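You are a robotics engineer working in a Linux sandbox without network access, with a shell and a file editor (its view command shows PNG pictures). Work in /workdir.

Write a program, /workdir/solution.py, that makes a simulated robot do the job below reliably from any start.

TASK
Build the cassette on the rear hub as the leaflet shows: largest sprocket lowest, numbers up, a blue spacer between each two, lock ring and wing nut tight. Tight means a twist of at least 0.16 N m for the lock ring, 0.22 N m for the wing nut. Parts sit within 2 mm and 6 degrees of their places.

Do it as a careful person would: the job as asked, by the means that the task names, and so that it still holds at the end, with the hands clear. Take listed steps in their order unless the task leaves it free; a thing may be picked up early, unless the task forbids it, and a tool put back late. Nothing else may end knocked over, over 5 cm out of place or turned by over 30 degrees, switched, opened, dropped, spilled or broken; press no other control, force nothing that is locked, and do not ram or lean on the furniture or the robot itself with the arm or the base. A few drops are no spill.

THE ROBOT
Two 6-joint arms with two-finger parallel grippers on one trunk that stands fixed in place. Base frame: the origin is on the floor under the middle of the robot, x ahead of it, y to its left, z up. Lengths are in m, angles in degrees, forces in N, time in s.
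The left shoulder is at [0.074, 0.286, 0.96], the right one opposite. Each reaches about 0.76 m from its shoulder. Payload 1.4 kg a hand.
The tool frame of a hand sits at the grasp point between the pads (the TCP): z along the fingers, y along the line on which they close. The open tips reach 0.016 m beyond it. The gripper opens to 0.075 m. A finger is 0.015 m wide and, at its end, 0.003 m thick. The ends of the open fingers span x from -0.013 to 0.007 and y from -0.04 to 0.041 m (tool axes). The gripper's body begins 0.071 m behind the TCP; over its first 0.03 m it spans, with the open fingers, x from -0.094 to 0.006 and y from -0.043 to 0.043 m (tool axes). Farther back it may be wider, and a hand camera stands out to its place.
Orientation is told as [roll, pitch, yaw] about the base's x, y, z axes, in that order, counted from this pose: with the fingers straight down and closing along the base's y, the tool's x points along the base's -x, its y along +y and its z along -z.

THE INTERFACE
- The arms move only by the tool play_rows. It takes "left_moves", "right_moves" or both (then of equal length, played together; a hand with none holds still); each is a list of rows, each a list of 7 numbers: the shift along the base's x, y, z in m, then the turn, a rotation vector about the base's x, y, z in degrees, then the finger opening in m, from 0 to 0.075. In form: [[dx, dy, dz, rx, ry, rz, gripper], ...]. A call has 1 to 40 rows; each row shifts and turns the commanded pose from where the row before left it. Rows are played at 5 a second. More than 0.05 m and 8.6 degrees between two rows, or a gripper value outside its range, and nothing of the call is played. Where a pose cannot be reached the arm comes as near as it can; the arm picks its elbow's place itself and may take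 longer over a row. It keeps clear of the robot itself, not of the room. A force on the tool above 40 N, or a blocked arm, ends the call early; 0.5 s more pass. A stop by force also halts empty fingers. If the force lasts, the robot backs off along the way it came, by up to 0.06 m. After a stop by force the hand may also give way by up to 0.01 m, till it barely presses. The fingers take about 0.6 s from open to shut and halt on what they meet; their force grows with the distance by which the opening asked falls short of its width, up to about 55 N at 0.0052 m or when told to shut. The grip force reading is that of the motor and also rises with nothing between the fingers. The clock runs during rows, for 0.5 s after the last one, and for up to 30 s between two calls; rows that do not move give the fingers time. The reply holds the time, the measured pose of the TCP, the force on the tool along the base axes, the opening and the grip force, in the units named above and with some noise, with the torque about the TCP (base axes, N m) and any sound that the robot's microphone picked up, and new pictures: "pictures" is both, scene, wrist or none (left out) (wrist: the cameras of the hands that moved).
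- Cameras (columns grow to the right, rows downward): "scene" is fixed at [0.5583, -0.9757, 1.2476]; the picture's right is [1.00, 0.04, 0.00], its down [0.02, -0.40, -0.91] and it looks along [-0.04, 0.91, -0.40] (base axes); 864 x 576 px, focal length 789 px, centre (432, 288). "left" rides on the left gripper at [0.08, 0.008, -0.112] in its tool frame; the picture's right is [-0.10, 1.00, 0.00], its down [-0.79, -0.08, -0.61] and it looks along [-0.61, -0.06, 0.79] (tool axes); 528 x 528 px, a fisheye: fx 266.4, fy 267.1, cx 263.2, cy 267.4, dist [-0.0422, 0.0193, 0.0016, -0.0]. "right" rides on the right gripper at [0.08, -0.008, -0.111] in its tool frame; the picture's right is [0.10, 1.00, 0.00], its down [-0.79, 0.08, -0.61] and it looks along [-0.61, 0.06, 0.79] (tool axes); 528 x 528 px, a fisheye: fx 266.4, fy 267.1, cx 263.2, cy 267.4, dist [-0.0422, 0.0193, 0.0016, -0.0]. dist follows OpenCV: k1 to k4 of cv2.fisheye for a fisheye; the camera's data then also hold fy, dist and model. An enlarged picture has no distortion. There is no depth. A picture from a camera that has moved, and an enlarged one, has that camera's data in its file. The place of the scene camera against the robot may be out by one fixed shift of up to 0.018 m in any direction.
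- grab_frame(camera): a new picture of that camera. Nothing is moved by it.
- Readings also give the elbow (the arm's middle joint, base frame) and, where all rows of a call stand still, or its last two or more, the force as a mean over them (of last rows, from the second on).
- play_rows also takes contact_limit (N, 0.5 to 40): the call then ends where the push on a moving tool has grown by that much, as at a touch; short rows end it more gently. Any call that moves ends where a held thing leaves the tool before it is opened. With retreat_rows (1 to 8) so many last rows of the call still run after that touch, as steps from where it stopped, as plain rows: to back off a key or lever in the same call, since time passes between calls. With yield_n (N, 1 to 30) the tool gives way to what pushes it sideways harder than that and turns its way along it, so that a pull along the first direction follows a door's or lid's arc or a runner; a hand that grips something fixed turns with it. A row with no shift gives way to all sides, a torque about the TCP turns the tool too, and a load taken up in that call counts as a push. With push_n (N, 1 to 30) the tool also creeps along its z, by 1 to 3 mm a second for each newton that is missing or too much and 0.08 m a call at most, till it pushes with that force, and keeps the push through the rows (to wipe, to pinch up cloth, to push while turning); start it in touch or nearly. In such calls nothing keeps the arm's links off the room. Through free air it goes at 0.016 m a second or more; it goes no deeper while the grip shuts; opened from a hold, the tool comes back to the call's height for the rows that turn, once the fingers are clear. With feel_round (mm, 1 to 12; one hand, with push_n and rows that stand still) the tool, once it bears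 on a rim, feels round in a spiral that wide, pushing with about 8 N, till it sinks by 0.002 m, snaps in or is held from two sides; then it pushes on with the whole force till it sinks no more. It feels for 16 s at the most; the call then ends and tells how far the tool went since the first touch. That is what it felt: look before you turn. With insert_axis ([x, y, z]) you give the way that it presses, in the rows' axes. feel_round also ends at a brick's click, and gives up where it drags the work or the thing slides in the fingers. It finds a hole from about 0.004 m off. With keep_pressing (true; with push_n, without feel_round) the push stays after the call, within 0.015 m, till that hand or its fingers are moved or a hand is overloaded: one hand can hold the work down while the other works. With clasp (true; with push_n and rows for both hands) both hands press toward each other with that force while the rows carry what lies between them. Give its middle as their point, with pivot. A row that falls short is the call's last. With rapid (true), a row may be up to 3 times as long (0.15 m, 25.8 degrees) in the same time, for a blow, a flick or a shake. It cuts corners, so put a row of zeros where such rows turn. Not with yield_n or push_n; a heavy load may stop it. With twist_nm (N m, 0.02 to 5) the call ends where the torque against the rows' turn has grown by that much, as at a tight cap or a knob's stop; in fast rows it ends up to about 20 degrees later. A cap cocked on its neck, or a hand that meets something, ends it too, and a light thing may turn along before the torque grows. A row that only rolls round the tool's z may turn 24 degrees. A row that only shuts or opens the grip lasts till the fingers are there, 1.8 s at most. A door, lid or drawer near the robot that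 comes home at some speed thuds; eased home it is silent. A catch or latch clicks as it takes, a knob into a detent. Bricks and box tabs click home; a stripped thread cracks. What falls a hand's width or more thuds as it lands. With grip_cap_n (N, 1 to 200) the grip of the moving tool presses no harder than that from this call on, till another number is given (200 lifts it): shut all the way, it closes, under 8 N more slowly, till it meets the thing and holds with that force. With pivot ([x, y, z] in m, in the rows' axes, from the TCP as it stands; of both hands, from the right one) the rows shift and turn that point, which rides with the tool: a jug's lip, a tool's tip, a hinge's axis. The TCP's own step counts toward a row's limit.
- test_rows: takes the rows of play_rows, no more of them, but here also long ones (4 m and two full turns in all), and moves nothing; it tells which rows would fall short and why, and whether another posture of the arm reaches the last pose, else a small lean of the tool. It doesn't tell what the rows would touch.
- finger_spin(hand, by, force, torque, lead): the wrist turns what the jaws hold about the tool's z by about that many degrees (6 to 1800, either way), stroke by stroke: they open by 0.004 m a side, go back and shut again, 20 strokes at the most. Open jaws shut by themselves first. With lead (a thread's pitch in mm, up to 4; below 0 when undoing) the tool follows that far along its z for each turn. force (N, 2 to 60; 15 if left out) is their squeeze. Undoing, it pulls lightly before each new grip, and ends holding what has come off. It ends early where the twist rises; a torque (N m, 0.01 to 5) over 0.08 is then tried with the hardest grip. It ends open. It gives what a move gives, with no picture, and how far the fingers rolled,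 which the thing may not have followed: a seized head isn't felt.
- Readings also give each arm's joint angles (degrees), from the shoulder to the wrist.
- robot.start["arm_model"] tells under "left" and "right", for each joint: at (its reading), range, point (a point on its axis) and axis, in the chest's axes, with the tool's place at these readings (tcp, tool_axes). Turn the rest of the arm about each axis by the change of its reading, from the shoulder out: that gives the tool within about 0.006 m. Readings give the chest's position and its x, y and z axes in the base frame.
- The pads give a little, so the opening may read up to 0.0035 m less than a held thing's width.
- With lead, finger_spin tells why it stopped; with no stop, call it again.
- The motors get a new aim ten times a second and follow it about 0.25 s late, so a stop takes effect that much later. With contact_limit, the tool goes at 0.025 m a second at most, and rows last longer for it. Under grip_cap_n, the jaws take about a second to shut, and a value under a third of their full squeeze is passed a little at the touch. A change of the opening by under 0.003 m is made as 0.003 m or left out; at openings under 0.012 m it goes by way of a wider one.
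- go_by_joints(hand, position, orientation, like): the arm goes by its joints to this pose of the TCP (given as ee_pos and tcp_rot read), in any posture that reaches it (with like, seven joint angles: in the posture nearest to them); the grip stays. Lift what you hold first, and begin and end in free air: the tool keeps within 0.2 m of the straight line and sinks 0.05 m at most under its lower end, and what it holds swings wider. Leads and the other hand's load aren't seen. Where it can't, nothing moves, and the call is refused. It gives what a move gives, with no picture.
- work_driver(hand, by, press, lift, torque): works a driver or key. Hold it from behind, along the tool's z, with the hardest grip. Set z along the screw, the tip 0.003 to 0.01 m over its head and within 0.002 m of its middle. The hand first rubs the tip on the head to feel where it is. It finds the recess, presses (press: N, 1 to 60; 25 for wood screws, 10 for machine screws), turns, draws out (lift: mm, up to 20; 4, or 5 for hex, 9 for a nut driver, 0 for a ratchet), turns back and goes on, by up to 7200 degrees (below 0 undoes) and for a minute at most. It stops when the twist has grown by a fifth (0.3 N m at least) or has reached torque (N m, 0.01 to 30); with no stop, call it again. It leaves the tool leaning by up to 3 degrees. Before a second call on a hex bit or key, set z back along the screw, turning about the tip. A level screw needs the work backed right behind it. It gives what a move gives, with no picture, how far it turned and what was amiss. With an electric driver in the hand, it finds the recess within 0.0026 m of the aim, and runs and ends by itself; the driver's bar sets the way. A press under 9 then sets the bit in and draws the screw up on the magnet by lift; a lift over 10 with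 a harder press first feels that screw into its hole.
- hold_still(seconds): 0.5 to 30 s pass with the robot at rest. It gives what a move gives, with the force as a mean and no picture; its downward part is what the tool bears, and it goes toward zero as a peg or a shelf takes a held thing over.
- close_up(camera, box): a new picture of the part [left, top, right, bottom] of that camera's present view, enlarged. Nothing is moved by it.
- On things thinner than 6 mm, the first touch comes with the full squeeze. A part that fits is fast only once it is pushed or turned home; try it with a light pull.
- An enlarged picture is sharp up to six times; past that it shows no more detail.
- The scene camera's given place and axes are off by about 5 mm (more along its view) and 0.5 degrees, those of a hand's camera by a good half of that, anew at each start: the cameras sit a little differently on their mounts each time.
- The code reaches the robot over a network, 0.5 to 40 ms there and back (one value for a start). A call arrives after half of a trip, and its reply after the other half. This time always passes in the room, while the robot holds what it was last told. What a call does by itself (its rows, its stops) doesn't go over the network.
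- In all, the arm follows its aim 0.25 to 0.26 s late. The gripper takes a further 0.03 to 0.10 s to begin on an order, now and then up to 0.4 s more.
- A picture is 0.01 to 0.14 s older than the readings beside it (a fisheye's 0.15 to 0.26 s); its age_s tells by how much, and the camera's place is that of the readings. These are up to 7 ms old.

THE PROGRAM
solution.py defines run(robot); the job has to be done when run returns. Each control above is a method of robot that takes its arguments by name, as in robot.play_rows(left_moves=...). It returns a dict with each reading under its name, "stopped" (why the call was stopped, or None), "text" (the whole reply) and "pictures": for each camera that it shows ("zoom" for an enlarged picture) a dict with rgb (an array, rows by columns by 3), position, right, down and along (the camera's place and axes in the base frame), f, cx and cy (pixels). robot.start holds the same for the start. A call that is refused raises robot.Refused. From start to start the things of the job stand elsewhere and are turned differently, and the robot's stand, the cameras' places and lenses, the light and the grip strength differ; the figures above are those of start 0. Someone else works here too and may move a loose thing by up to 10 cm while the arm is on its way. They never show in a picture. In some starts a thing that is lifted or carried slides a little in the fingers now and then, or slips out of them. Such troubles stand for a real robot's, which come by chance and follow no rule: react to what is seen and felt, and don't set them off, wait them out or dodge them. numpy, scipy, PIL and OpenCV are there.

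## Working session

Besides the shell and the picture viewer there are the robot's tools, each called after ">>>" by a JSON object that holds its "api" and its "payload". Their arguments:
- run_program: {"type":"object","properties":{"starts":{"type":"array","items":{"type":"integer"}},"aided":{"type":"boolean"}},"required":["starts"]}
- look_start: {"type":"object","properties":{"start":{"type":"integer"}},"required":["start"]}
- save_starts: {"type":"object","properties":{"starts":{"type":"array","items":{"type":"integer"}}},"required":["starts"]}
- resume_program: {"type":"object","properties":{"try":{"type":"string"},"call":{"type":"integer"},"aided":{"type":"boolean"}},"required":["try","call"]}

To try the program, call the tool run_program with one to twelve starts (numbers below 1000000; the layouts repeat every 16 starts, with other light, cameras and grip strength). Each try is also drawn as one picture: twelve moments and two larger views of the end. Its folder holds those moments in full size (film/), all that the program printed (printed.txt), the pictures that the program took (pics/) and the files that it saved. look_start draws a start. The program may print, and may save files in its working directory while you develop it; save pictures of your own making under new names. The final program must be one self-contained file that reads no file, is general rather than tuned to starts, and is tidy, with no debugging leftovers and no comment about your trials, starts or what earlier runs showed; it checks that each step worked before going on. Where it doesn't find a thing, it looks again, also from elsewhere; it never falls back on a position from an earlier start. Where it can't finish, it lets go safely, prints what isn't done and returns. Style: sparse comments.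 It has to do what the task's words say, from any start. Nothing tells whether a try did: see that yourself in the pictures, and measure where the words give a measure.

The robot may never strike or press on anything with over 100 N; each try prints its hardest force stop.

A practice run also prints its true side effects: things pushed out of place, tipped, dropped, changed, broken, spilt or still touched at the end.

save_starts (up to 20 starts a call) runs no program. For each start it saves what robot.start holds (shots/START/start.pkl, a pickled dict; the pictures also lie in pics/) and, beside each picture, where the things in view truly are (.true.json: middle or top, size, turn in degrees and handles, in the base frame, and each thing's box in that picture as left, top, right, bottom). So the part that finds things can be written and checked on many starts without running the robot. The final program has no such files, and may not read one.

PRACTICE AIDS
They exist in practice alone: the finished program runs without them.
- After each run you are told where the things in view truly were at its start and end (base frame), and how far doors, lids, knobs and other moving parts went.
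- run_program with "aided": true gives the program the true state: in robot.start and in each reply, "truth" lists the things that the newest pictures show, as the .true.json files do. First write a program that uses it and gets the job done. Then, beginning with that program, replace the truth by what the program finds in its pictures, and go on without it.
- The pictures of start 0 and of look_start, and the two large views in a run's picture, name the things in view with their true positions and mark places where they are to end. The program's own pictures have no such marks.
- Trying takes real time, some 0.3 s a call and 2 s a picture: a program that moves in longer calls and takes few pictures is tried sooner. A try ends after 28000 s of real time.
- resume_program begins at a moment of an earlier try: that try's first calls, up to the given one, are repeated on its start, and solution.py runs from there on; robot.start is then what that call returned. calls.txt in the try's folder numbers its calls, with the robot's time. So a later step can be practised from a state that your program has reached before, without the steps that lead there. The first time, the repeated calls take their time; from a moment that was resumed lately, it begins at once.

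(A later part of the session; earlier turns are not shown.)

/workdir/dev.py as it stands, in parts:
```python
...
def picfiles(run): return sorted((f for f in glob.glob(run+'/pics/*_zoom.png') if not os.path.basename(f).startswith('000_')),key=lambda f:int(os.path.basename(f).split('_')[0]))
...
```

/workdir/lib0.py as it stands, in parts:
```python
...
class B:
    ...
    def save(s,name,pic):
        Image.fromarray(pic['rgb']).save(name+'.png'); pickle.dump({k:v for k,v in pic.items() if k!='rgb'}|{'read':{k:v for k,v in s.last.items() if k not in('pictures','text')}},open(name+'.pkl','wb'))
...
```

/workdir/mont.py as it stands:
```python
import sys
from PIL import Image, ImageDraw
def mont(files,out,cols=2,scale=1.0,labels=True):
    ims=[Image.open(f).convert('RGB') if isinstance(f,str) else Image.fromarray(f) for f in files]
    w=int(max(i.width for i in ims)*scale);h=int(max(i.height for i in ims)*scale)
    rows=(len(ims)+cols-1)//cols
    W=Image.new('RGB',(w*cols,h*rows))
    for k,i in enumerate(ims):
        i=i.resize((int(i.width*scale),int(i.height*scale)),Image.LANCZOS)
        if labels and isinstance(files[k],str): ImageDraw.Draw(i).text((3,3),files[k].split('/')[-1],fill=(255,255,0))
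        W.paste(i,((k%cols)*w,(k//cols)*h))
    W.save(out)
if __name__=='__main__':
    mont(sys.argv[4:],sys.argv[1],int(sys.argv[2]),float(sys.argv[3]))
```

```bash
cd /workdir && for s in 416 421; do echo "#### $s"; awk '/CK .* p19/{f=1} f' runs/047_start$s/log.txt | grep -v '      settle' | cut -c1-170 | head -70; done
```

```text
#### 416
[p307 1856.2s] CK 1381 p19
[p307 1856.2s] ===== wing nut right lean 64 yaw 210 slant 0
[p309 1867.1s] close 0.70 [-0.08 -0.56  0.97] yaw -1.8 tilt [-0.34  0.36]
[p310 1872.6s] close 0.80 [ 0.1  -3.61 -0.75] yaw -1.1 tilt [-3.06 -0.83]
[p311 1876.4s] close 0.72 [ 1.24  0.83 -0.65] yaw 0.3 tilt [ 0.95 -0.33]
[p311 1881.0s]   sank False [ 4.89 -3.17  3.83 -0.85 -0.4  -0.27]
[p311 1884.0s]   w 46.5 of 49.3
[p312 1886.5s]   held 0.75 [-0.2   0.35  0.3 ] yaw 0.7 tilt [-0.15  0.94] w 46.5 corner [-0.35 -0.75  4.01]
[p312 1897.8s]    STOPPED play_rows stopped in row 1 (right hand): the held thing left the tool; the commanded pose is now the measured one
[p312 1897.8s] TROUBLE stopped in row 1 (right hand): the held thing left the tool; the commanded pose is now the measured one
[p313 1910.6s] FOOT 0.71 [1.06 0.46 0.  ] yaw 0.0 tilt [0.01 0.02]
[p314 1911.7s]   eye 0.33 0.43 [-1.41 -0.3   9.64] yaw 57.8 tilt [-0.9   4.54] hub [-0.03 -0.03 -0.  ] [ 0.7 -0.7  0.2]
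[p315 1911.7s]   eye 0.22 0.44 [-5.9   1.61 17.25] yaw -149.7 tilt [-9.56  9.19] hub [-0.01  0.   -0.  ] [ 0.7 -0.7  0.2]
[p315 1911.7s] NOT ON HUB
[p442 2054.7s] TROUBLE cannot find the wing nut
[p443 2063.0s] FOOT 0.71 [0.81 0.58 0.  ] yaw 0.2 tilt [0.01 0.01]
[p444 2063.9s]   eye 0.31 0.43 [-1.8  -0.46  9.96] yaw 57.3 tilt [-0.61  4.8 ] hub [-0.11  0.2  -0.  ] [ 0.9 -1.5 -0.8]
[p445 2063.9s]   eye 0.23 0.44 [-2.26 -3.22 12.09] yaw -152.1 tilt [-7.07 -4.16] hub [-0.07  0.32  0.  ] [ 0.9 -1.5 -0.8]
[p445 2063.9s] NOT ON HUB
[p577 2210.7s] TROUBLE cannot find the wing nut
[p578 2218.0s] FOOT 0.71 [1.04 0.55 0.  ] yaw 0.1 tilt [0.   0.01]
[p579 2219.0s]   eye 0.32 0.43 [-1.53 -0.38  9.79] yaw 57.2 tilt [-0.86  4.43] hub [0.09 0.3  0.  ] [-3.3  0.7 -1.4]
[p580 2219.0s]   eye 0.22 0.43 [-6.84  1.34 18.11] yaw -150.5 tilt [-8.04  9.78] hub [ 0.07  0.28 -0.  ] [-3.3  0.7 -1.4]
[p580 2219.0s] NOT ON HUB
[p708 2364.3s] TROUBLE cannot find the wing nut
[p708 2364.3s] Traceback (most recent call last):
  File "solution.py", line 2147, in run
    b.mount(p)
    ~~~~~~~^^^
  File "solution.py", line 1977, in mount
    if self.advance():
       ~~~~~~~~~~~~^^
  File "solution.py", line 1934, in advance
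    self.search_bench()
    ~~~~~~~~~~~~~~~~~^^
  File "solution.py", line 1923, in search_bench
    self.survey([part for part in self.to_do if part.pose is None], near)
    ~~~~~~~~~~~^^^^^^^^^^^^^^^^^^^^^^^^^^^^^^^^^^^^^^^^^^^^^^^^^^^^^^^^^^
  File "solution.py", line 1160, in survey
    raise Stuck("cannot find the " + ("hub" if self.post is None else parts[0].name))
<run_path>.Stuck: cannot find the wing nut

[p708 2364.3s] RESULT 19
#### 421
[p292 1667.5s] CK 1306 p19
[p292 1667.5s] ===== wing nut right lean 64 yaw 230 slant 0
[p294 1680.8s] close 0.65 [-0.07  0.99 -0.31] yaw -1.5 tilt [-0.28 -0.33]
[p295 1687.3s] close 0.62 [ 0.4   3.34 -0.62] yaw 1.9 tilt [1.68 0.92]
[p295 1691.9s]   sank False [ 1.88  0.01  6.84  1.3   0.07 -1.03]
[p295 1691.9s] TROUBLE something keeps the fingers from the wing nut
[p297 1707.7s] close 0.76 [0.61 2.31 1.27] yaw 0.4 tilt [0.16 0.3 ]
[p298 1715.1s] close 0.79 [-0.52 -0.29 -0.46] yaw 1.2 tilt [-0.11 -0.74]
[p298 1720.3s]   sank False [-0.77  1.7   1.04  0.46  0.07  0.9 ]
[p298 1724.3s]   w 46.9 of 49.3
[p299 1726.8s]   held 0.78 [ 0.9  -0.84 -0.2 ] yaw -0.9 tilt [1.19 3.47] w 46.6 corner [-2.79 -8.17 27.22]
[p299 1741.2s] ===== wing nut right lean 64 yaw 250 slant 0
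[p301 1753.9s] close 0.73 [-0.17  1.62  0.24] yaw 0.7 tilt [ 1.05 -0.05]
[p302 1761.3s] close 0.76 [-0.54  0.38 -0.64] yaw -0.5 tilt [-0.14 -0.32]
[p302 1765.8s]   sank False [-0.71  0.19  3.3   0.07  0.02  0.28]
[p302 1768.9s]   w 46.8 of 49.3
[p303 1772.1s]   held 0.71 [ 0.02 -2.6  -0.44] yaw -0.4 tilt [0.81 1.24] w 46.3 corner [0.44 1.5  8.82]
[p304 1783.0s]   held 0.80 [-0.01 -0.17 -0.34] yaw -1.4 tilt [ 0.11 -0.39] w 46.3 corner [0.47 1.7  9.15]
[p304 1783.0s]   site 0.54 [0.96 0.88 0.66] yaw 0.6 tilt [0.09 0.29]
[p304 1783.0s]     at [ 3.3  -2.82 41.06] yaw -112.2 tilt [-0.74 -1.32] [-2.2 -1.5  0.4]
[p305 1785.5s]   held 0.77 [-0.09 -0.72  0.06] yaw -0.6 tilt [-0.45 -0.13] w 46.3 corner [0.55 2.35 9.1 ]
[p305 1785.5s]   site 0.54 [ 0.12  0.19 -0.4 ] yaw 0.1 tilt [-0.13 -0.08]
[p305 1785.5s]     at [ 1.5  -0.52 40.71] yaw -110.8 tilt [0.07 0.24] [-1.6 -0.2  0.1]
[p306 1796.6s]   held 0.84 [ 0.03  0.69 -0.05] yaw 1.5 tilt [0.36 0.15] w 46.2 corner [0.54 1.7  9.14]
[p306 1796.6s]   site 0.60 [-1.25 -0.89 -0.81] yaw -0.2 tilt [-0.02 -0.04]
[p306 1796.6s]     at [ 1.97  2.37 28.83] yaw -108.5 tilt [0.8  0.35] [-0.8 -0.4  1.7]
[p306 1796.6s]   MISS 0
[p307 1811.6s]   held 0.87 [0.08 0.56 0.03] yaw 1.1 tilt [-0.04  0.13] w 46.1 corner [0.46 1.13 9.11]
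[p307 1811.6s]   site 0.58 [0.46 0.47 0.15] yaw 0.1 tilt [-0.   -0.03]
[p307 1811.6s]     at [-2.22  0.13 28.64] yaw -109.0 tilt [0.88 0.88] [-1.8 -0.8  0.2]
[p307 1811.6s]   MISS 1
[p308 1823.2s]   held 0.74 [ 0.18  0.94 -0.05] yaw 0.8 tilt [ 2.99 -0.12] w 45.9 corner [0.32 0.66 9.14]
[p308 1823.2s]   site 0.58 [-0.12 -0.54 -0.04] yaw -0.0 tilt [-0.   -0.03]
[p308 1823.2s]     at [ 0.74 -0.55 28.54] yaw -109.2 tilt [-0.75 -1.84] [-1.9 -1.5  0.6]
[p308 1825.1s]    STOPPED play_rows stopped in row 1 (right hand): the held thing left the tool; the commanded pose is now the measured one
[p308 1825.1s] TROUBLE stopped in row 1 (right hand): the held thing left the tool; the commanded pose is now the measured one
[p309 1832.3s] FOOT 0.78 [ 2.5  -0.36 -0.  ] yaw -0.3 tilt [-0.02 -0.  ]
[p310 1833.2s]   eye 0.25 0.42 [ 0.09 -1.4   9.7 ] yaw -5.7 tilt [-2.84 -0.31] hub [ 1.65 -1.02 -0.  ] [-0.2  0.3 -1. ]
[p311 1833.2s]   eye 0.37 0.37 [-1.31 -1.76  9.88] yaw -109.7 tilt [-4.5   3.15] hub [ 1.72 -0.99 -0.  ] [-0.2  0.3 -1. ]
[p311 1833.2s] NOT ON HUB
[p410 1936.6s] TROUBLE cannot find the wing nut
[p411 1942.6s] FOOT 0.82 [ 2.04 -0.28 -0.  ] yaw -0.2 tilt [-0.02 -0.  ]
[p412 1944.3s]   eye 0.33 0.39 [ 0.43 -1.15  8.98] yaw 29.8 tilt [-5.65 -0.1 ] hub [ 1.35 -0.82 -0.  ] [ 0.  -0.7 -0.8]
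[p413 1944.3s]   eye 0.26 0.39 [ 0.48 -0.56 14.89] yaw -110.2 tilt [-5.54  3.12] hub [ 1.34 -0.87 -0.  ] [ 0.  -0.7 -0.8]
[p413 1944.3s] NOT ON HUB
[p511 2044.3s] TROUBLE cannot find the wing nut
[p512 2049.1s] FOOT 0.80 [ 1.75 -0.03 -0.  ] yaw -0.2 tilt [-0.02  0.  ]
[p513 2050.0s]   eye 0.30 0.40 [-0.59 -2.19 10.28] yaw 0.0 tilt [-4.38 -0.71] hub [ 0.94 -0.7  -0.  ] [-2.6 -0.4 -1.6]
[p514 2050.0s]   eye 0.23 0.38 [ 0.68  2.97 12.86] yaw -111.8 tilt [ 1.21 12.21] hub [ 0.9  -0.79 -0.  ] [-2.6 -0.4 -1.6]
[p514 2050.0s] NOT ON HUB
[p612 2144.5s] TROUBLE cannot find the wing nut
[p612 2144.5s] Traceback (most recent call last):
  File "solution.py", line 2147, in run
    b.mount(p)
    ~~~~~~~^^^
  File "solution.py", line 1977, in mount
    if self.advance():
       ~~~~~~~~~~~~^^
  File "solution.py", line 1934, in advance
    self.search_bench()
    ~~~~~~~~~~~~~~~~~^^
  File "solution.py", line 1923, in search_bench
    self.survey([part for part in self.to_do if part.pose is None], near)
    ~~~~~~~~~~~^^^^^^^^^^^^^^^^^^^^^^^^^^^^^^^^^^^^^^^^^^^^^^^^^^^^^^^^^^
  File "solution.py", line 1160, in survey
    raise Stuck("cannot find the " + ("hub" if self.post is None else parts[0].name))
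<run_path>.Stuck: cannot find the wing nut

[p612 2144.5s] RESULT 19
```

```bash
cd /workdir && for s in 423 429; do echo "#### $s"; awk '/CK .* p19/{f=1} f' runs/047_start$s/log.txt | grep -v '      settle\|  site\|^  \|  eye' | cut -c1-150 | head -64; done
```

```text
#### 423
[p298 1629.5s] CK 1299 p19
[p298 1629.5s] ===== wing nut right lean 64 yaw 240 slant 0
[p300 1638.4s] close 0.58 [-0.64 -1.3   0.45] yaw 0.5 tilt [1.27 1.78]
[p301 1649.6s] close 0.58 [ 0.48 -0.41  0.13] yaw -0.3 tilt [-0.28 -0.37]
[p302 1660.1s] close 0.61 [0.34 1.07 1.08] yaw 1.7 tilt [-0.57 -1.2 ]
[p303 1668.6s] close 0.55 [-0.11 -0.08  0.99] yaw 0.0 tilt [-0.9   0.76]
[p303 1673.1s]   sank False [ 0.14  3.49  4.13  3.27 -0.18 -1.49]
[p303 1673.1s] TROUBLE something keeps the fingers from the wing nut
[p303 1676.2s] ===== wing nut right lean 76 yaw 230 slant 0
[p305 1683.1s] close 0.70 [0.29 1.55 0.67] yaw -0.4 tilt [ 0.42 -0.1 ]
[p306 1688.5s] close 0.71 [-0.37  0.1  -0.37] yaw 1.1 tilt [0.06 0.54]
[p306 1693.7s]   sank False [ 0.17  1.1   1.83  1.65  0.2  -0.82]
[p306 1697.9s]   w 46.2 of 49.3
[p306 1699.4s]    STOPPED play_rows stopped in row 3 (right hand): the held thing left the tool; the commanded pose is now the measured one
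[p306 1699.4s] TROUBLE stopped in row 3 (right hand): the held thing left the tool; the commanded pose is now the measured one
[p306 1702.3s] NOT ON HUB
[p311 1706.5s] ===== wing nut right lean 64 yaw 220 slant 0
[p313 1715.3s] close 0.58 [-0.01  1.84  0.17] yaw -4.5 tilt [-0.62 -0.48]
[p314 1721.6s] close 0.71 [ 0.14 -1.98  0.12] yaw 2.6 tilt [ 0.23 -0.37]
[p315 1727.1s] close 0.70 [-0.09 -0.07 -0.13] yaw 0.0 tilt [-0.01  0.03]
[p316 1732.7s] close 0.62 [-0.16  1.56 -0.23] yaw -2.6 tilt [-0.12  0.06]
[p316 1737.3s]   sank False [-1.56 -2.13 12.53 -2.08  0.52  0.66]
[p316 1737.3s] TROUBLE something keeps the fingers from the wing nut
[p316 1740.4s] ===== wing nut right lean 76 yaw 220 slant 0
[p318 1745.9s] close 0.68 [-0.16 -0.11 -0.19] yaw -0.2 tilt [-0.19 -0.05]
[p319 1752.3s] close 0.68 [-0.07 -0.32  0.65] yaw 0.1 tilt [-0.12 -0.05]
[p319 1756.8s]   sank False [ 2.28  0.78  9.92 -0.99 -0.6   0.31]
[p319 1756.8s] TROUBLE something keeps the fingers from the wing nut
[p319 1760.0s] ===== wing nut right lean 88 yaw 220 slant 0
[p321 1766.9s] close 0.69 [-0.05  0.25  0.11] yaw 0.2 tilt [-0.68  0.05]
[p322 1773.3s] close 0.70 [-0.42 -0.13  0.29] yaw -0.4 tilt [-0.01 -0.13]
[p323 1780.4s] close 0.70 [ 0.19  0.14 -0.2 ] yaw 0.2 tilt [-0.04  0.09]
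[p324 1786.0s] close 0.70 [0.26 0.08 0.11] yaw -0.0 tilt [ 0.02 -0.07]
[p324 1790.4s]   sank False [ 1.27  1.75  8.92 -0.05 -0.14 -0.04]
[p324 1790.4s] TROUBLE something keeps the fingers from the wing nut
[p324 1793.5s] ===== wing nut right lean 64 yaw 220 slant 0
[p326 1799.6s] close 0.70 [-0.65  1.03  0.64] yaw 0.3 tilt [-0.08 -0.19]
[p327 1805.9s] close 0.68 [-0.12 -2.15 -0.47] yaw 3.3 tilt [1.25 0.27]
[p327 1810.4s]   sank False [ 0.55  1.39 15.22 -0.37 -0.38  0.52]
[p327 1810.4s] TROUBLE something keeps the fingers from the wing nut
[p327 1813.6s] ===== wing nut right lean 88 yaw 220 slant 0
[p329 1820.2s] close 0.69 [ 0.09  0.55 -0.23] yaw 0.2 tilt [-0.61  0.08]
[p330 1826.5s] close 0.70 [-0.12 -0.47  0.83] yaw -0.4 tilt [ 0.04 -0.1 ]
[p330 1831.0s]   sank False [ 0.88 -0.15  8.94 -0.29  0.01  0.05]
[p330 1831.0s] TROUBLE something keeps the fingers from the wing nut
[p330 1834.1s] ===== wing nut right lean 76 yaw 220 slant 0
[p332 1841.1s] close 0.69 [-0.38  0.29  0.23] yaw -0.4 tilt [-0.13 -0.09]
[p333 1847.4s] close 0.62 [-1.13  1.65 -0.29] yaw 5.2 tilt [0.06 0.67]
[p334 1853.8s] close 0.63 [-0.    0.38 -0.21] yaw -0.1 tilt [ 0.01 -0.01]
[p335 1860.1s] close 0.64 [ 0.23 -0.33  0.44] yaw 0.1 tilt [-0.07 -0.04]
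[p335 1864.6s]   sank False [ 1.36  2.92  8.31  0.3  -0.24 -0.42]
[p335 1864.6s] TROUBLE something keeps the fingers from the wing nut
[p335 1867.8s] ===== wing nut right lean 64 yaw 220 slant 0
[p337 1874.3s] close 0.65 [-0.66  0.98  0.58] yaw -0.6 tilt [-0.27 -0.01]
[p338 1880.6s] close 0.67 [-0.06 -1.92 -0.51] yaw 4.0 tilt [1.1  0.09]
[p338 1885.1s]   sank False [ 1.31  0.66 14.91 -0.28 -0.74  0.76]
[p338 1885.1s] TROUBLE something keeps the fingers from the wing nut
[p338 1889.0s] ===== wing nut right lean 88 yaw 220 slant 0
[p340 1895.6s] close 0.72 [-0.23  0.58  0.2 ] yaw 0.2 tilt [-0.34  0.2 ]
[p341 1901.9s] close 0.70 [ 0.25 -0.55  0.29] yaw -0.2 tilt [-0.12 -0.24]
[p342 1907.5s] close 0.69 [-0.4  -0.07 -0.09] yaw -0.0 tilt [-0.03 -0.01]
[p343 1913.9s] close 0.69 [-0.09  0.23 -0.02] yaw -0.0 tilt [-0.02 -0.06]
[p343 1918.3s]   sank False [ 3.28  2.66  8.75  0.3  -0.11  0.08]
[p343 1918.3s] TROUBLE something keeps the fingers from the wing nut
#### 429
[p351 1954.9s] CK 1553 p19
[p351 1954.9s] ===== wing nut right lean 36 yaw 220 slant 0
[p353 1962.4s] close 0.70 [ 0.03  0.06 -0.55] yaw -0.2 tilt [-0.15 -0.24]
[p354 1969.7s] close 0.70 [-0.22 -0.97  0.61] yaw 0.9 tilt [-0.36 -0.41]
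[p354 1971.9s]   sank True [ 0.41  1.57  0.34  0.4   0.59 -0.81]
[p354 1974.8s]   w 47.9 of 49.3
[p355 1977.7s]   held 0.75 [-1.09 -0.31  0.54] yaw -0.2 tilt [ 0.11 -0.19] w 47.9 corner [-0.23  3.29  9.69]
[p356 1988.5s]   held 0.94 [-0.01  0.2   0.  ] yaw 0.3 tilt [ 0.02 -0.1 ] w 47.9 corner [-0.19  3.09  9.69]
[p356 1988.5s]     at [ 5.33 -0.01 41.85] yaw -140.5 tilt [0.72 0.25] [-2.9 -2.2 -1.2]
[p357 1991.2s]   held 0.93 [-0.01  0.01 -0.01] yaw 0.4 tilt [-0.04 -0.09] w 47.9 corner [-0.14  3.07  9.7 ]
[p357 1991.2s]     at [ 3.34  0.1  37.73] yaw -139.9 tilt [ 0.22 -0.09] [-2.1 -3.3 -1.2]
[p358 2005.0s]   held 0.92 [-0.01 -0.05  0.11] yaw -0.4 tilt [-0.01  0.11] w 47.9 corner [-0.18  3.12  9.6 ]
[p358 2005.0s]     at [-2.75  0.53 27.01] yaw -140.3 tilt [1.06 0.45] [-0.5  0.3  2.6]
[p359 2009.4s]   held 0.91 [0.05 0.21 0.12] yaw -0.1 tilt [0.08 0.01] w 47.9 corner [-0.23  2.92  9.47]
[p359 2009.4s]     at [-2.58  0.41 27.14] yaw -139.8 tilt [0.88 0.4 ] [-2.6 -2.1  0.6]
[p359 2009.4s]   MISS 0
[p360 2022.9s]   held 0.92 [ 0.03 -0.24 -0.07] yaw 0.3 tilt [-0.15 -0.22] w 47.9 corner [-0.21  3.14  9.55]
[p360 2022.9s]     at [ 0.6   1.18 27.1 ] yaw -139.5 tilt [0.94 0.89] [-1.9 -1.5  2.5]
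[p361 2027.2s]   held 0.89 [-0.01  0.08  0.04] yaw 0.1 tilt [-0.01 -0.02] w 47.9 corner [-0.19  3.06  9.5 ]
[p361 2027.2s]     at [ 0.51  1.27 27.13] yaw -139.9 tilt [0.74 0.36] [-2.  -1.6  0.4]
[p361 2027.2s]   MISS 1
[p362 2042.6s]   held 0.92 [ 0.02 -0.09  0.01] yaw -0.1 tilt [-0.16 -0.02] w 47.9 corner [-0.21  3.12  9.5 ]
[p362 2042.6s]     at [-0.82 -0.11 26.95] yaw -140.0 tilt [1.31 0.75] [1.1 0.7 3.6]
[p363 2047.6s]   held 0.89 [-0.04  0.01 -0.01] yaw -0.1 tilt [0.   0.05] w 47.9 corner [-0.19  3.11  9.51]
[p363 2047.6s]     at [-0.78  0.02 27.02] yaw -139.9 tilt [0.87 0.27] [-2.  -2.2  0.9]
[p363 2047.6s]   MISS 2
[p364 2061.0s]   held 0.89 [ 0.02 -0.12  0.07] yaw 0.1 tilt [-0.32 -0.01] w 47.9 corner [-0.2   3.18  9.46]
[p364 2061.0s]     at [ 0.04  0.65 27.  ] yaw -139.8 tilt [1.38 0.92] [-0.6  0.1  2.9]
[p365 2066.1s]   held 0.87 [-0.02 -0.09 -0.08] yaw -0.2 tilt [-0.06  0.05] w 47.9 corner [-0.2   3.26  9.54]
[p365 2066.1s]     at [-0.08  0.82 27.05] yaw -140.1 tilt [0.97 0.2 ] [1.8 1.9 4.2]
[p365 2066.1s]   MISS 3
[p366 2076.7s]   held 0.90 [-0.06 -0.15  0.1 ] yaw -0.2 tilt [-0.63  0.37] w 47.9 corner [-0.21  3.3   9.48]
[p366 2076.7s]     at [-1.5   1.38 23.66] yaw -139.9 tilt [1.   0.31] [2.5 2.9 3. ]
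[p367 2090.3s] SEAT wing nut [ 0.16 -0.19  5.95] yaw -138.7 tilt [-0.3   0.65]
[p367 2090.3s] STROKES left 20 100.0
[p368 2096.8s]   thread 0.82 [ 0.06  0.02 24.37] yaw -140.2 tilt [1.81 0.29]
[p369 2103.6s]   thread 0.81 [ 0.28 -0.37 24.89] yaw -139.8 tilt [ 1.19 -0.21]
[p369 2114.3s]   twist 29 of 29 None [-7.9  3.8 -1.7] [ 0.05 -0.12  0.13] w 18.1
[p370 2121.2s]   thread 0.15 [-3.37 -0.69 23.88] yaw -151.7 tilt [-0.63  0.11]
[p370 2121.2s] TROUBLE the wing nut is not on its thread
[p371 2128.5s] FOOT 0.84 [-0.68  1.81 -0.  ] yaw 1.0 tilt [-0.03 -0.  ]
[p374 2130.1s] NOT ON HUB
[p391 2147.4s] ===== wing nut right lean 48 yaw 40 slant 0
[p393 2154.3s] close 0.68 [-1.5  -0.59  0.24] yaw 0.1 tilt [-0.25 -0.01]
[p394 2160.6s] close 0.62 [-0.99  0.38  0.35] yaw 0.9 tilt [0.06 0.09]
[p395 2166.3s] close 0.62 [-0.04  0.16 -0.18] yaw -0.2 tilt [-0.05 -0.1 ]
[p396 2171.9s] close 0.62 [ 0.27  0.45 -0.18] yaw 0.7 tilt [ 0.13 -0.  ]
[p396 2177.1s]   sank False [12.16 -6.21  9.31  0.75 -2.36 -3.46]
[p396 2177.1s] TROUBLE something keeps the fingers from the wing nut
[p397 2180.3s] FOOT 0.79 [-0.79  1.86 -0.  ] yaw 1.1 tilt [-0.03  0.  ]
[p397 2180.3s] TROUBLE no arm can bring the wing nut to the hub
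[p398 2183.8s] FOOT 0.81 [-0.8   1.86 -0.  ] yaw 1.1 tilt [-0.03 -0.01]
[p401 2185.4s] NOT ON HUB
[p406 2192.3s] ===== wing nut left lean 48 yaw 330 slant 0
[p406 2198.0s] TROUBLE the left arm has no clear way
[p407 2204.4s] FOOT 0.81 [-0.26  1.58 -0.  ] yaw 1.0 tilt [-0.03  0.  ]
[p407 2204.4s] ===== wing nut left lean 48 yaw 330 slant 0
[p407 2207.5s] TROUBLE the left arm has no clear way
[p408 2213.9s] FOOT 0.81 [-0.21  1.5  -0.  ] yaw 1.0 tilt [-0.03  0.  ]
[p408 2213.9s] ===== wing nut left lean 48 yaw 330 slant 0
[p408 2216.9s] TROUBLE the left arm has no clear way
[p409 2224.1s] FOOT 0.83 [ 0.61  0.87 -0.  ] yaw 0.9 tilt [-0.03 -0.  ]
[p409 2224.1s] ===== wing nut left lean 48 yaw 330 slant 0
[p409 2227.2s] TROUBLE the left arm has no clear way
```

```bash
cd /workdir && for d in runs/0*; do [ -f $d/log.txt ] || continue; n=$(grep -c '===== wing nut' $d/log.txt); [ $n -gt 0 ] && echo "$d $(grep '===== wing nut' $d/log.txt | awk '{printf "%s%s ",substr($6,1,1),$8}') lost=$(awk '/===== wing nut/{f=1} f' $d/log.txt | grep -c 'TROUBLE.*left the tool') $(grep RESULT $d/log.txt | awk '{print $3,$4}')"; done; ls runs/047_start416 | head -40
```

```text
runs/038_start7 r72 l32  lost=1 
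runs/039_start103 r52  lost=1 
runs/039_start104 r76  lost=0 
runs/039_start105 r40 r40 r40 r40  lost=0 
runs/039_start112 r52 r68 r40  lost=0 
runs/039_start118 l56 l52 l52 l56  lost=0 
runs/040_start208 r60 r60 r60 r60 r60 r60  lost=0 RESULT 19
runs/040_start216 r72 r76  lost=1 RESULT 19
runs/045_start338 l32  lost=0 RESULT 20
runs/045_start344 r76 r88  lost=1 RESULT 20
runs/045_start345 r40  lost=0 RESULT 20
runs/046_start402 l32  lost=0 RESULT 2
runs/046_start403 l48 r88 r92 r92  lost=0 RESULT 1
runs/046_start409 r40 l56 l40  lost=0 RESULT 2
runs/046_start413 r36  lost=0 RESULT 3
runs/047_start416 r64  lost=1 RESULT 19
runs/047_start417 r40 r48  lost=0 RESULT 20
runs/047_start419 l48  lost=0 RESULT 20
runs/047_start421 r64 r64  lost=1 RESULT 19
runs/047_start423 r64 r76 r64 r76 r88 r64 r88 r76 r64 r88 r76 r64  lost=1 RESULT 19
runs/047_start424 r84  lost=0 RESULT 0
runs/047_start427 r40  lost=0 RESULT 20
runs/047_start429 r36 r48 l48 l48 l48 l48 l48 l48  lost=0 RESULT 19
calls.txt
ck_1009_p14.pkl
ck_1056_p15.pkl
ck_1097_p16.pkl
ck_1272_p17.pkl
ck_1327_p18.pkl
ck_1381_p19.pkl
ck_178_p1.pkl
ck_272_p2.pkl
ck_315_p3.pkl
ck_403_p4.pkl
ck_453_p5.pkl
ck_539_p6.pkl
ck_591_p7.pkl
ck_685_p8.pkl
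ck_728_p9.pkl
ck_814_p10.pkl
ck_864_p11.pkl
ck_88_p0.pkl
ck_911_p12.pkl
ck_956_p13.pkl
film
film.png
log.txt
pics
printed.txt
rec.pkl
solution.py
```

```bash
cd /workdir && cat dev.py | head -80
```

```text
"""offline helpers"""
import os,glob,json,pickle,sys,time
import numpy as np, cv2
from PIL import Image
_src=''.join(open(f).read() for f in sorted(glob.glob('/workdir/src/[a-x]_*.py')))
exec(compile(_src,'solution_src','exec'))
from mont import mont
np.set_printoptions(precision=2,suppress=True,linewidth=170)
def loadpic(n):
    n=n.replace('.png','')
    c=pickle.load(open(n+'.pkl','rb')) if os.path.exists(n+'.pkl') else json.load(open(n+'.json'))
    c['rgb']=np.array(Image.open(n+'.png').convert('RGB')); return c
def loadview(n):
    c=loadpic(n); return View(c,camera_pose(c))
def overlay(view,items,k=2,gamma=1.0,crop=None):
    im=(255*(view.rgb/255.)**gamma).astype(np.uint8)
    im=cv2.resize(im,None,fx=k,fy=k,interpolation=cv2.INTER_CUBIC); al=[]
    for it in items:
        shape,pose=it[:2]; others=it[2] if len(it)>2 else ()
        _,px,n,o=shape.edges(view,pose,others); al.append(px)
        for p,oo in zip(px,o):
            cv2.circle(im,tuple(int(round(x*16)) for x in (p+0.5)*k-0.5),12,(255,0,0) if oo else (0,200,0),-1,cv2.LINE_AA,4)
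    if crop and len(np.vstack(al)):
        px=np.vstack(al)*k; c=(px.max(0)+px.min(0))/2; h=np.ptp(px,axis=0).max()*0.58+6
        M=np.array([[crop/2/h,0,crop/2-c[0]*crop/2/h],[0,crop/2/h,crop/2-c[1]*crop/2/h]])
        im=cv2.warpAffine(im,M,(crop,crop),flags=cv2.INTER_AREA)
    return im
def truth(i):
    T={}
    for c in ['scene','left','right']:
        for t in json.load(open(f'/workdir/shots/{i}/pics/000_{c}.true.json'))['things']:
            T[(t['name'],tuple(t['centre']))]=t
    return list(T.values())
def groups(items,sh,span=5,rq=0.5):
    """items: (view,pose[,others]); prints radial/height residual for each circle or silhouette of the model"""
    G={}
    for it in items:
        v,pose=it[:2]
        P,px,n,o=sh.edges(v,pose,it[2] if len(it)>2 else ())
        off,st=edge_peaks(cv2.GaussianBlur(v.rgb.astype(np.float32),(0,0),0.8),px,n,span)
        b=(st/(1+(off/(.7*span))**2)**2).argmax(1); r=np.arange(len(P)); m=off[r,b]; s=st[r,b]
        gr,gz=[((v.project(pose@(P+MM*d))-px)*n).sum(1) for d in (unit(P*[1,1,0]),Z)]
        lv=np.array(sorted({round(x*1000,2) for bb in sh.bodies if hasattr(bb,'low') for x in (bb.low,bb.high)}))
        for p,*row in zip(P*1000,gr,gz,m,s):
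            z=round(p[2],2) if len(lv) and abs(lv-p[2]).min()<1e-3 else 999
            G.setdefault((z,round(np.hypot(*p[:2])/rq)*rq),[]).append(row)
    for k in sorted(G):
        A=np.array(G[k]); ok=A[:,3]>.3
        if len(A)<15*len(items)/4 : continue
        if ok.sum()<10: print(k,'n',len(A),'not seen'); continue
        B=A[ok]; w=np.ones(len(B))
        for _ in range(10):
            x=np.linalg.solve((B[:,:2].T*w)@B[:,:2]+np.eye(2)*3,(B[:,:2].T*w)@B[:,2]); e=B[:,2]-B[:,:2]@x; w=1/(1+(e/.8)**2)**2
        print(k,'n',len(A),'seen %.2f'%(np.sum(abs(e)<1)/len(A)),'dr %.2f dz %.2f'%tuple(x))
class Up(pickle.Unpickler):
    def persistent_load(self,k): return globals()[k[1]] if k[0]=='cls' else k[1]
def records(run):
    u=Up(open(run+'/rec.pkl','rb')); out=[]
    while True:
        try: out.append(u.load())
        except (EOFError,pickle.UnpicklingError): return out
def fat(run,d):
    v=View.__new__(View); v.__dict__.update(d); v.rgb=np.array(Image.open(picfiles(run)[d["rgb"]-1]).convert('RGB')); v.smooth=cv2.GaussianBlur(v.rgb.astype(np.float32),(0,0),.8); return v
def brief(p): return '%s yaw %.1f tilt %s'%(p.p*1000,p.yaw,rotvec(swing(Z,p.R[:,2]))[:2])
def picfiles(run): return sorted((f for f in glob.glob(run+'/pics/*_zoom.png') if not os.path.basename(f).startswith('000_')),key=lambda f:int(os.path.basename(f).split('_')[0]))
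def cells014(st):
    run=f'runs/014_start{st}'; R=records(run); out=[]
    for f in picfiles(run):
        c=json.load(open(f[:-3]+'json'))
        for r in R:
            if abs(c['f']-r['view']['focal'][0])<.01 and abs(c['cx']-r['view']['centre'][0])<.01 and norm(r['view']['pose'].p-c['position'])<.02:
                d=dict(r['view']); d['rgb']=picfiles(run).index(f)+1; out.append((fat(run,d),r['cell'],r['blind']))
    return out
def log(*a): print(*a)
def record(*a,**k): pass
def offline(run,cls=None,name='state.pkl'):
    d=pickle.load(open(run+'/'+name,'rb')); cls=cls or Carrier
    class R: pass
    st=pickle.load(open('/workdir/shots/0/start.pkl','rb')); r=R(); r.start=st; b=cls(r)
    for p,x in zip(b.parts,d['parts']): p.pose=None if x is None else Pose(*x)
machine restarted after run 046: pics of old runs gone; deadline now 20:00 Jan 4
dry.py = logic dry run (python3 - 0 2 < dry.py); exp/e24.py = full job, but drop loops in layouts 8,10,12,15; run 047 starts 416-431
```

```bash
cd /workdir; sed -n 80,140p dev.py; cat > /tmp/f.py <<'E'
from dev import *
fs=[]
for r,ks in (('416',[309,311,312]),('421',[295,303,308]),('423',[303,306,316]),('429',[368,369,370])):
    F=picfiles('runs/047_start'+r); fs+=[cv2.resize(np.array(Image.open(F[k-1]).convert('RGB')),(400,400),interpolation=cv2.INTER_AREA) for k in ks]
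Image.fromarray(np.vstack([np.hstack(fs[i:i+3]) for i in range(0,12,3)])).save('/tmp/m.png')
E
python3 - < /tmp/f.py
```

```text
    for p,x in zip(b.parts,d['parts']): p.pose=None if x is None else Pose(*x)
    b.hub=Pose(*d['hub'])
    for n,a in b.arms.items():
        e=d['arms'][n]; a.base=e['base']; a.offset=e['offset']; a.mount=Pose(*e['mount']); a.read=Pose(*e['read']); a.aim=Pose(*e['aim'])
    return b
def rehome(v,hub):
    w=View.__new__(View); w.__dict__.update(v.__dict__); w.pose=hub.inv@v.pose; return w
def polarity(items,sh,span=3):
    """residual (px) against the brightness step along the normal"""
    M=[]
    for it in items:
        v,pose=it[:2]; P,px,n,o=sh.edges(v,pose,it[2] if len(it)>2 else ())
        off,st=edge_peaks(v.smooth,px,n,span); b=(st/(1+(off/2)**2)**2).argmax(1); r=np.arange(len(P)); m=off[r,b]; s=st[r,b]
        a,c=[sample(v.smooth,(px+(m+d)[:,None]*n)[None])[0].mean(1) for d in (-2.5,2.5)]
        M.append(np.c_[m,a,c,o][(s>.6)&(abs(m)<2)])
    M=np.vstack(M); d=np.log((M[:,2]+5)/(M[:,1]+5))
    for lo,hi in ((-9,-1.2),(-1.2,-.6),(-.6,-.2),(.2,.6),(.6,1.2),(1.2,9)):
        k=(d>lo)&(d<hi)&(M[:,3]>0)
        if k.sum()>20: print('  outside/inside log ratio',lo,hi,'n',k.sum(),'median %.2f'%np.median(M[k,0]))
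Prism.bevel=0.0

def pics(run,ks,S=500,g=.6,cols=3,flip=True):
    F=picfiles(run); ims=[]
    for k in ks:
        im=(255*(np.array(Image.open(F[k-1 if k>0 else k]).convert('RGB'))/255.)**g).astype(np.uint8)
        im=cv2.resize((im[::-1,::-1] if flip else im).copy(),(S,S),interpolation=cv2.INTER_AREA); cv2.putText(im,'p%d'%k,(4,16),0,.55,(255,255,0),2); ims.append(im)
    mont(ims,'/tmp/m.png',min(cols,len(ims)),1)
def pairs(run,ks,where='seated'):
    R=[r for r in records(run) if r['tag']=='locate' and r['where'].startswith(where)]; out=[]
    for k in ks:
        a=[r for r in R if r['views'][0]['rgb']==k]; hub=[r for r in a if len(r['shape'].solids)>len(r['shape'].bodies)][-1]; own=[r for r in a if len(r['shape'].solids)==len(r['shape'].bodies)][-1]
        out.append((rehome(fat(run,own['views'][0]),hub['pose']),hub['pose'].inv@own['pose'],[(hub['shape'],Pose())]))
    rays=[unit(p.p-v.pose.p) for v,p,_ in out]; I=[np.eye(3)-np.outer(r,r) for r in rays]; t=np.linalg.solve(sum(I),sum(i@o[1].p for i,o in zip(I,out)))
    print('tri',t*1e3,'scale',[round(norm(t-v.pose.p)/norm(q.p-v.pose.p),3) for v,q,_ in out],'miss %.2f'%(norm(I[0]@(out[0][1].p-t))*1e3))
    return out,Pose(t,out[0][1].R)
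def load_ck(f,cls=None):
    cls=cls or Plater; parts=all_parts()
    class U(pickle.Unpickler):
        def persistent_load(self,k): return {'cls':lambda:globals()[k[1]],'robot':lambda:None,'part':lambda:parts[k[1]],'zeros':lambda:np.zeros(k[1],np.uint8)}[k[0]]()
    d,ps,n=U(open(f,'rb')).load(); b=cls.__new__(cls); b.__dict__.update(d)
    for q,(pose,(q.disturbed,q.place)) in zip(parts,ps): q.pose=pose
    return b
def synthetic(i,rng=None,cls=None,noise=.008):
    """a Builder with true poses (small parts from a survey state of the same or any layout, via the right board)"""
    st=pickle.load(open(f'/workdir/shots/{i}/start.pkl','rb'))
    class R: start=st
    b=(cls or Builder)(R); T=truth(i); j=lambda: rng.normal(size=3)*[noise,noise,noise/3] if rng else 0
    hub=[t for t in T if 'hub' in t['name']][0]; b.hub=flat(np.array([*hub['centre'][:2],.89])+j(),hub['yaw'])
    words={32:'thirty-two',28:'twenty-eight',24:'twenty-four',21:'twenty-one',18:'eighteen',16:'sixteen',14:'fourteen'}
    sp=[t for t in T if t['name']=='spacer']; d=j()
    for p in b.parts[:15]:
        c=[t for t in T if (words.get(getattr(p,'teeth',0),'guard') in t['name'])] if p.name!='spacer' else sp[-1:]
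        if p.name=='spacer': sp=sp[:-1]
        if c: p.pose=flat(np.array([*c[0]['centre'][:2],c[0]['foot_top_z'][0]])+d+(b.hub.p[2]-.89)*Z,c[0]['yaw'])
    ref=offline('/workdir/runs/017_start4',Builder); A=np.array([ref.parts[k].pose.p for k in (7,9,11,13)]); B=np.array([b.parts[k].pose.p for k in (7,9,11,13)])
    yaw=azimuth(B[1]-B[0])-azimuth(A[1]-A[0]); M=flat(B.mean(0),yaw)@Pose(-A.mean(0))
    for k in range(15,20): q=M@ref.parts[k].pose; b.parts[k].pose=flat(q.p,q.yaw)
    return b
```

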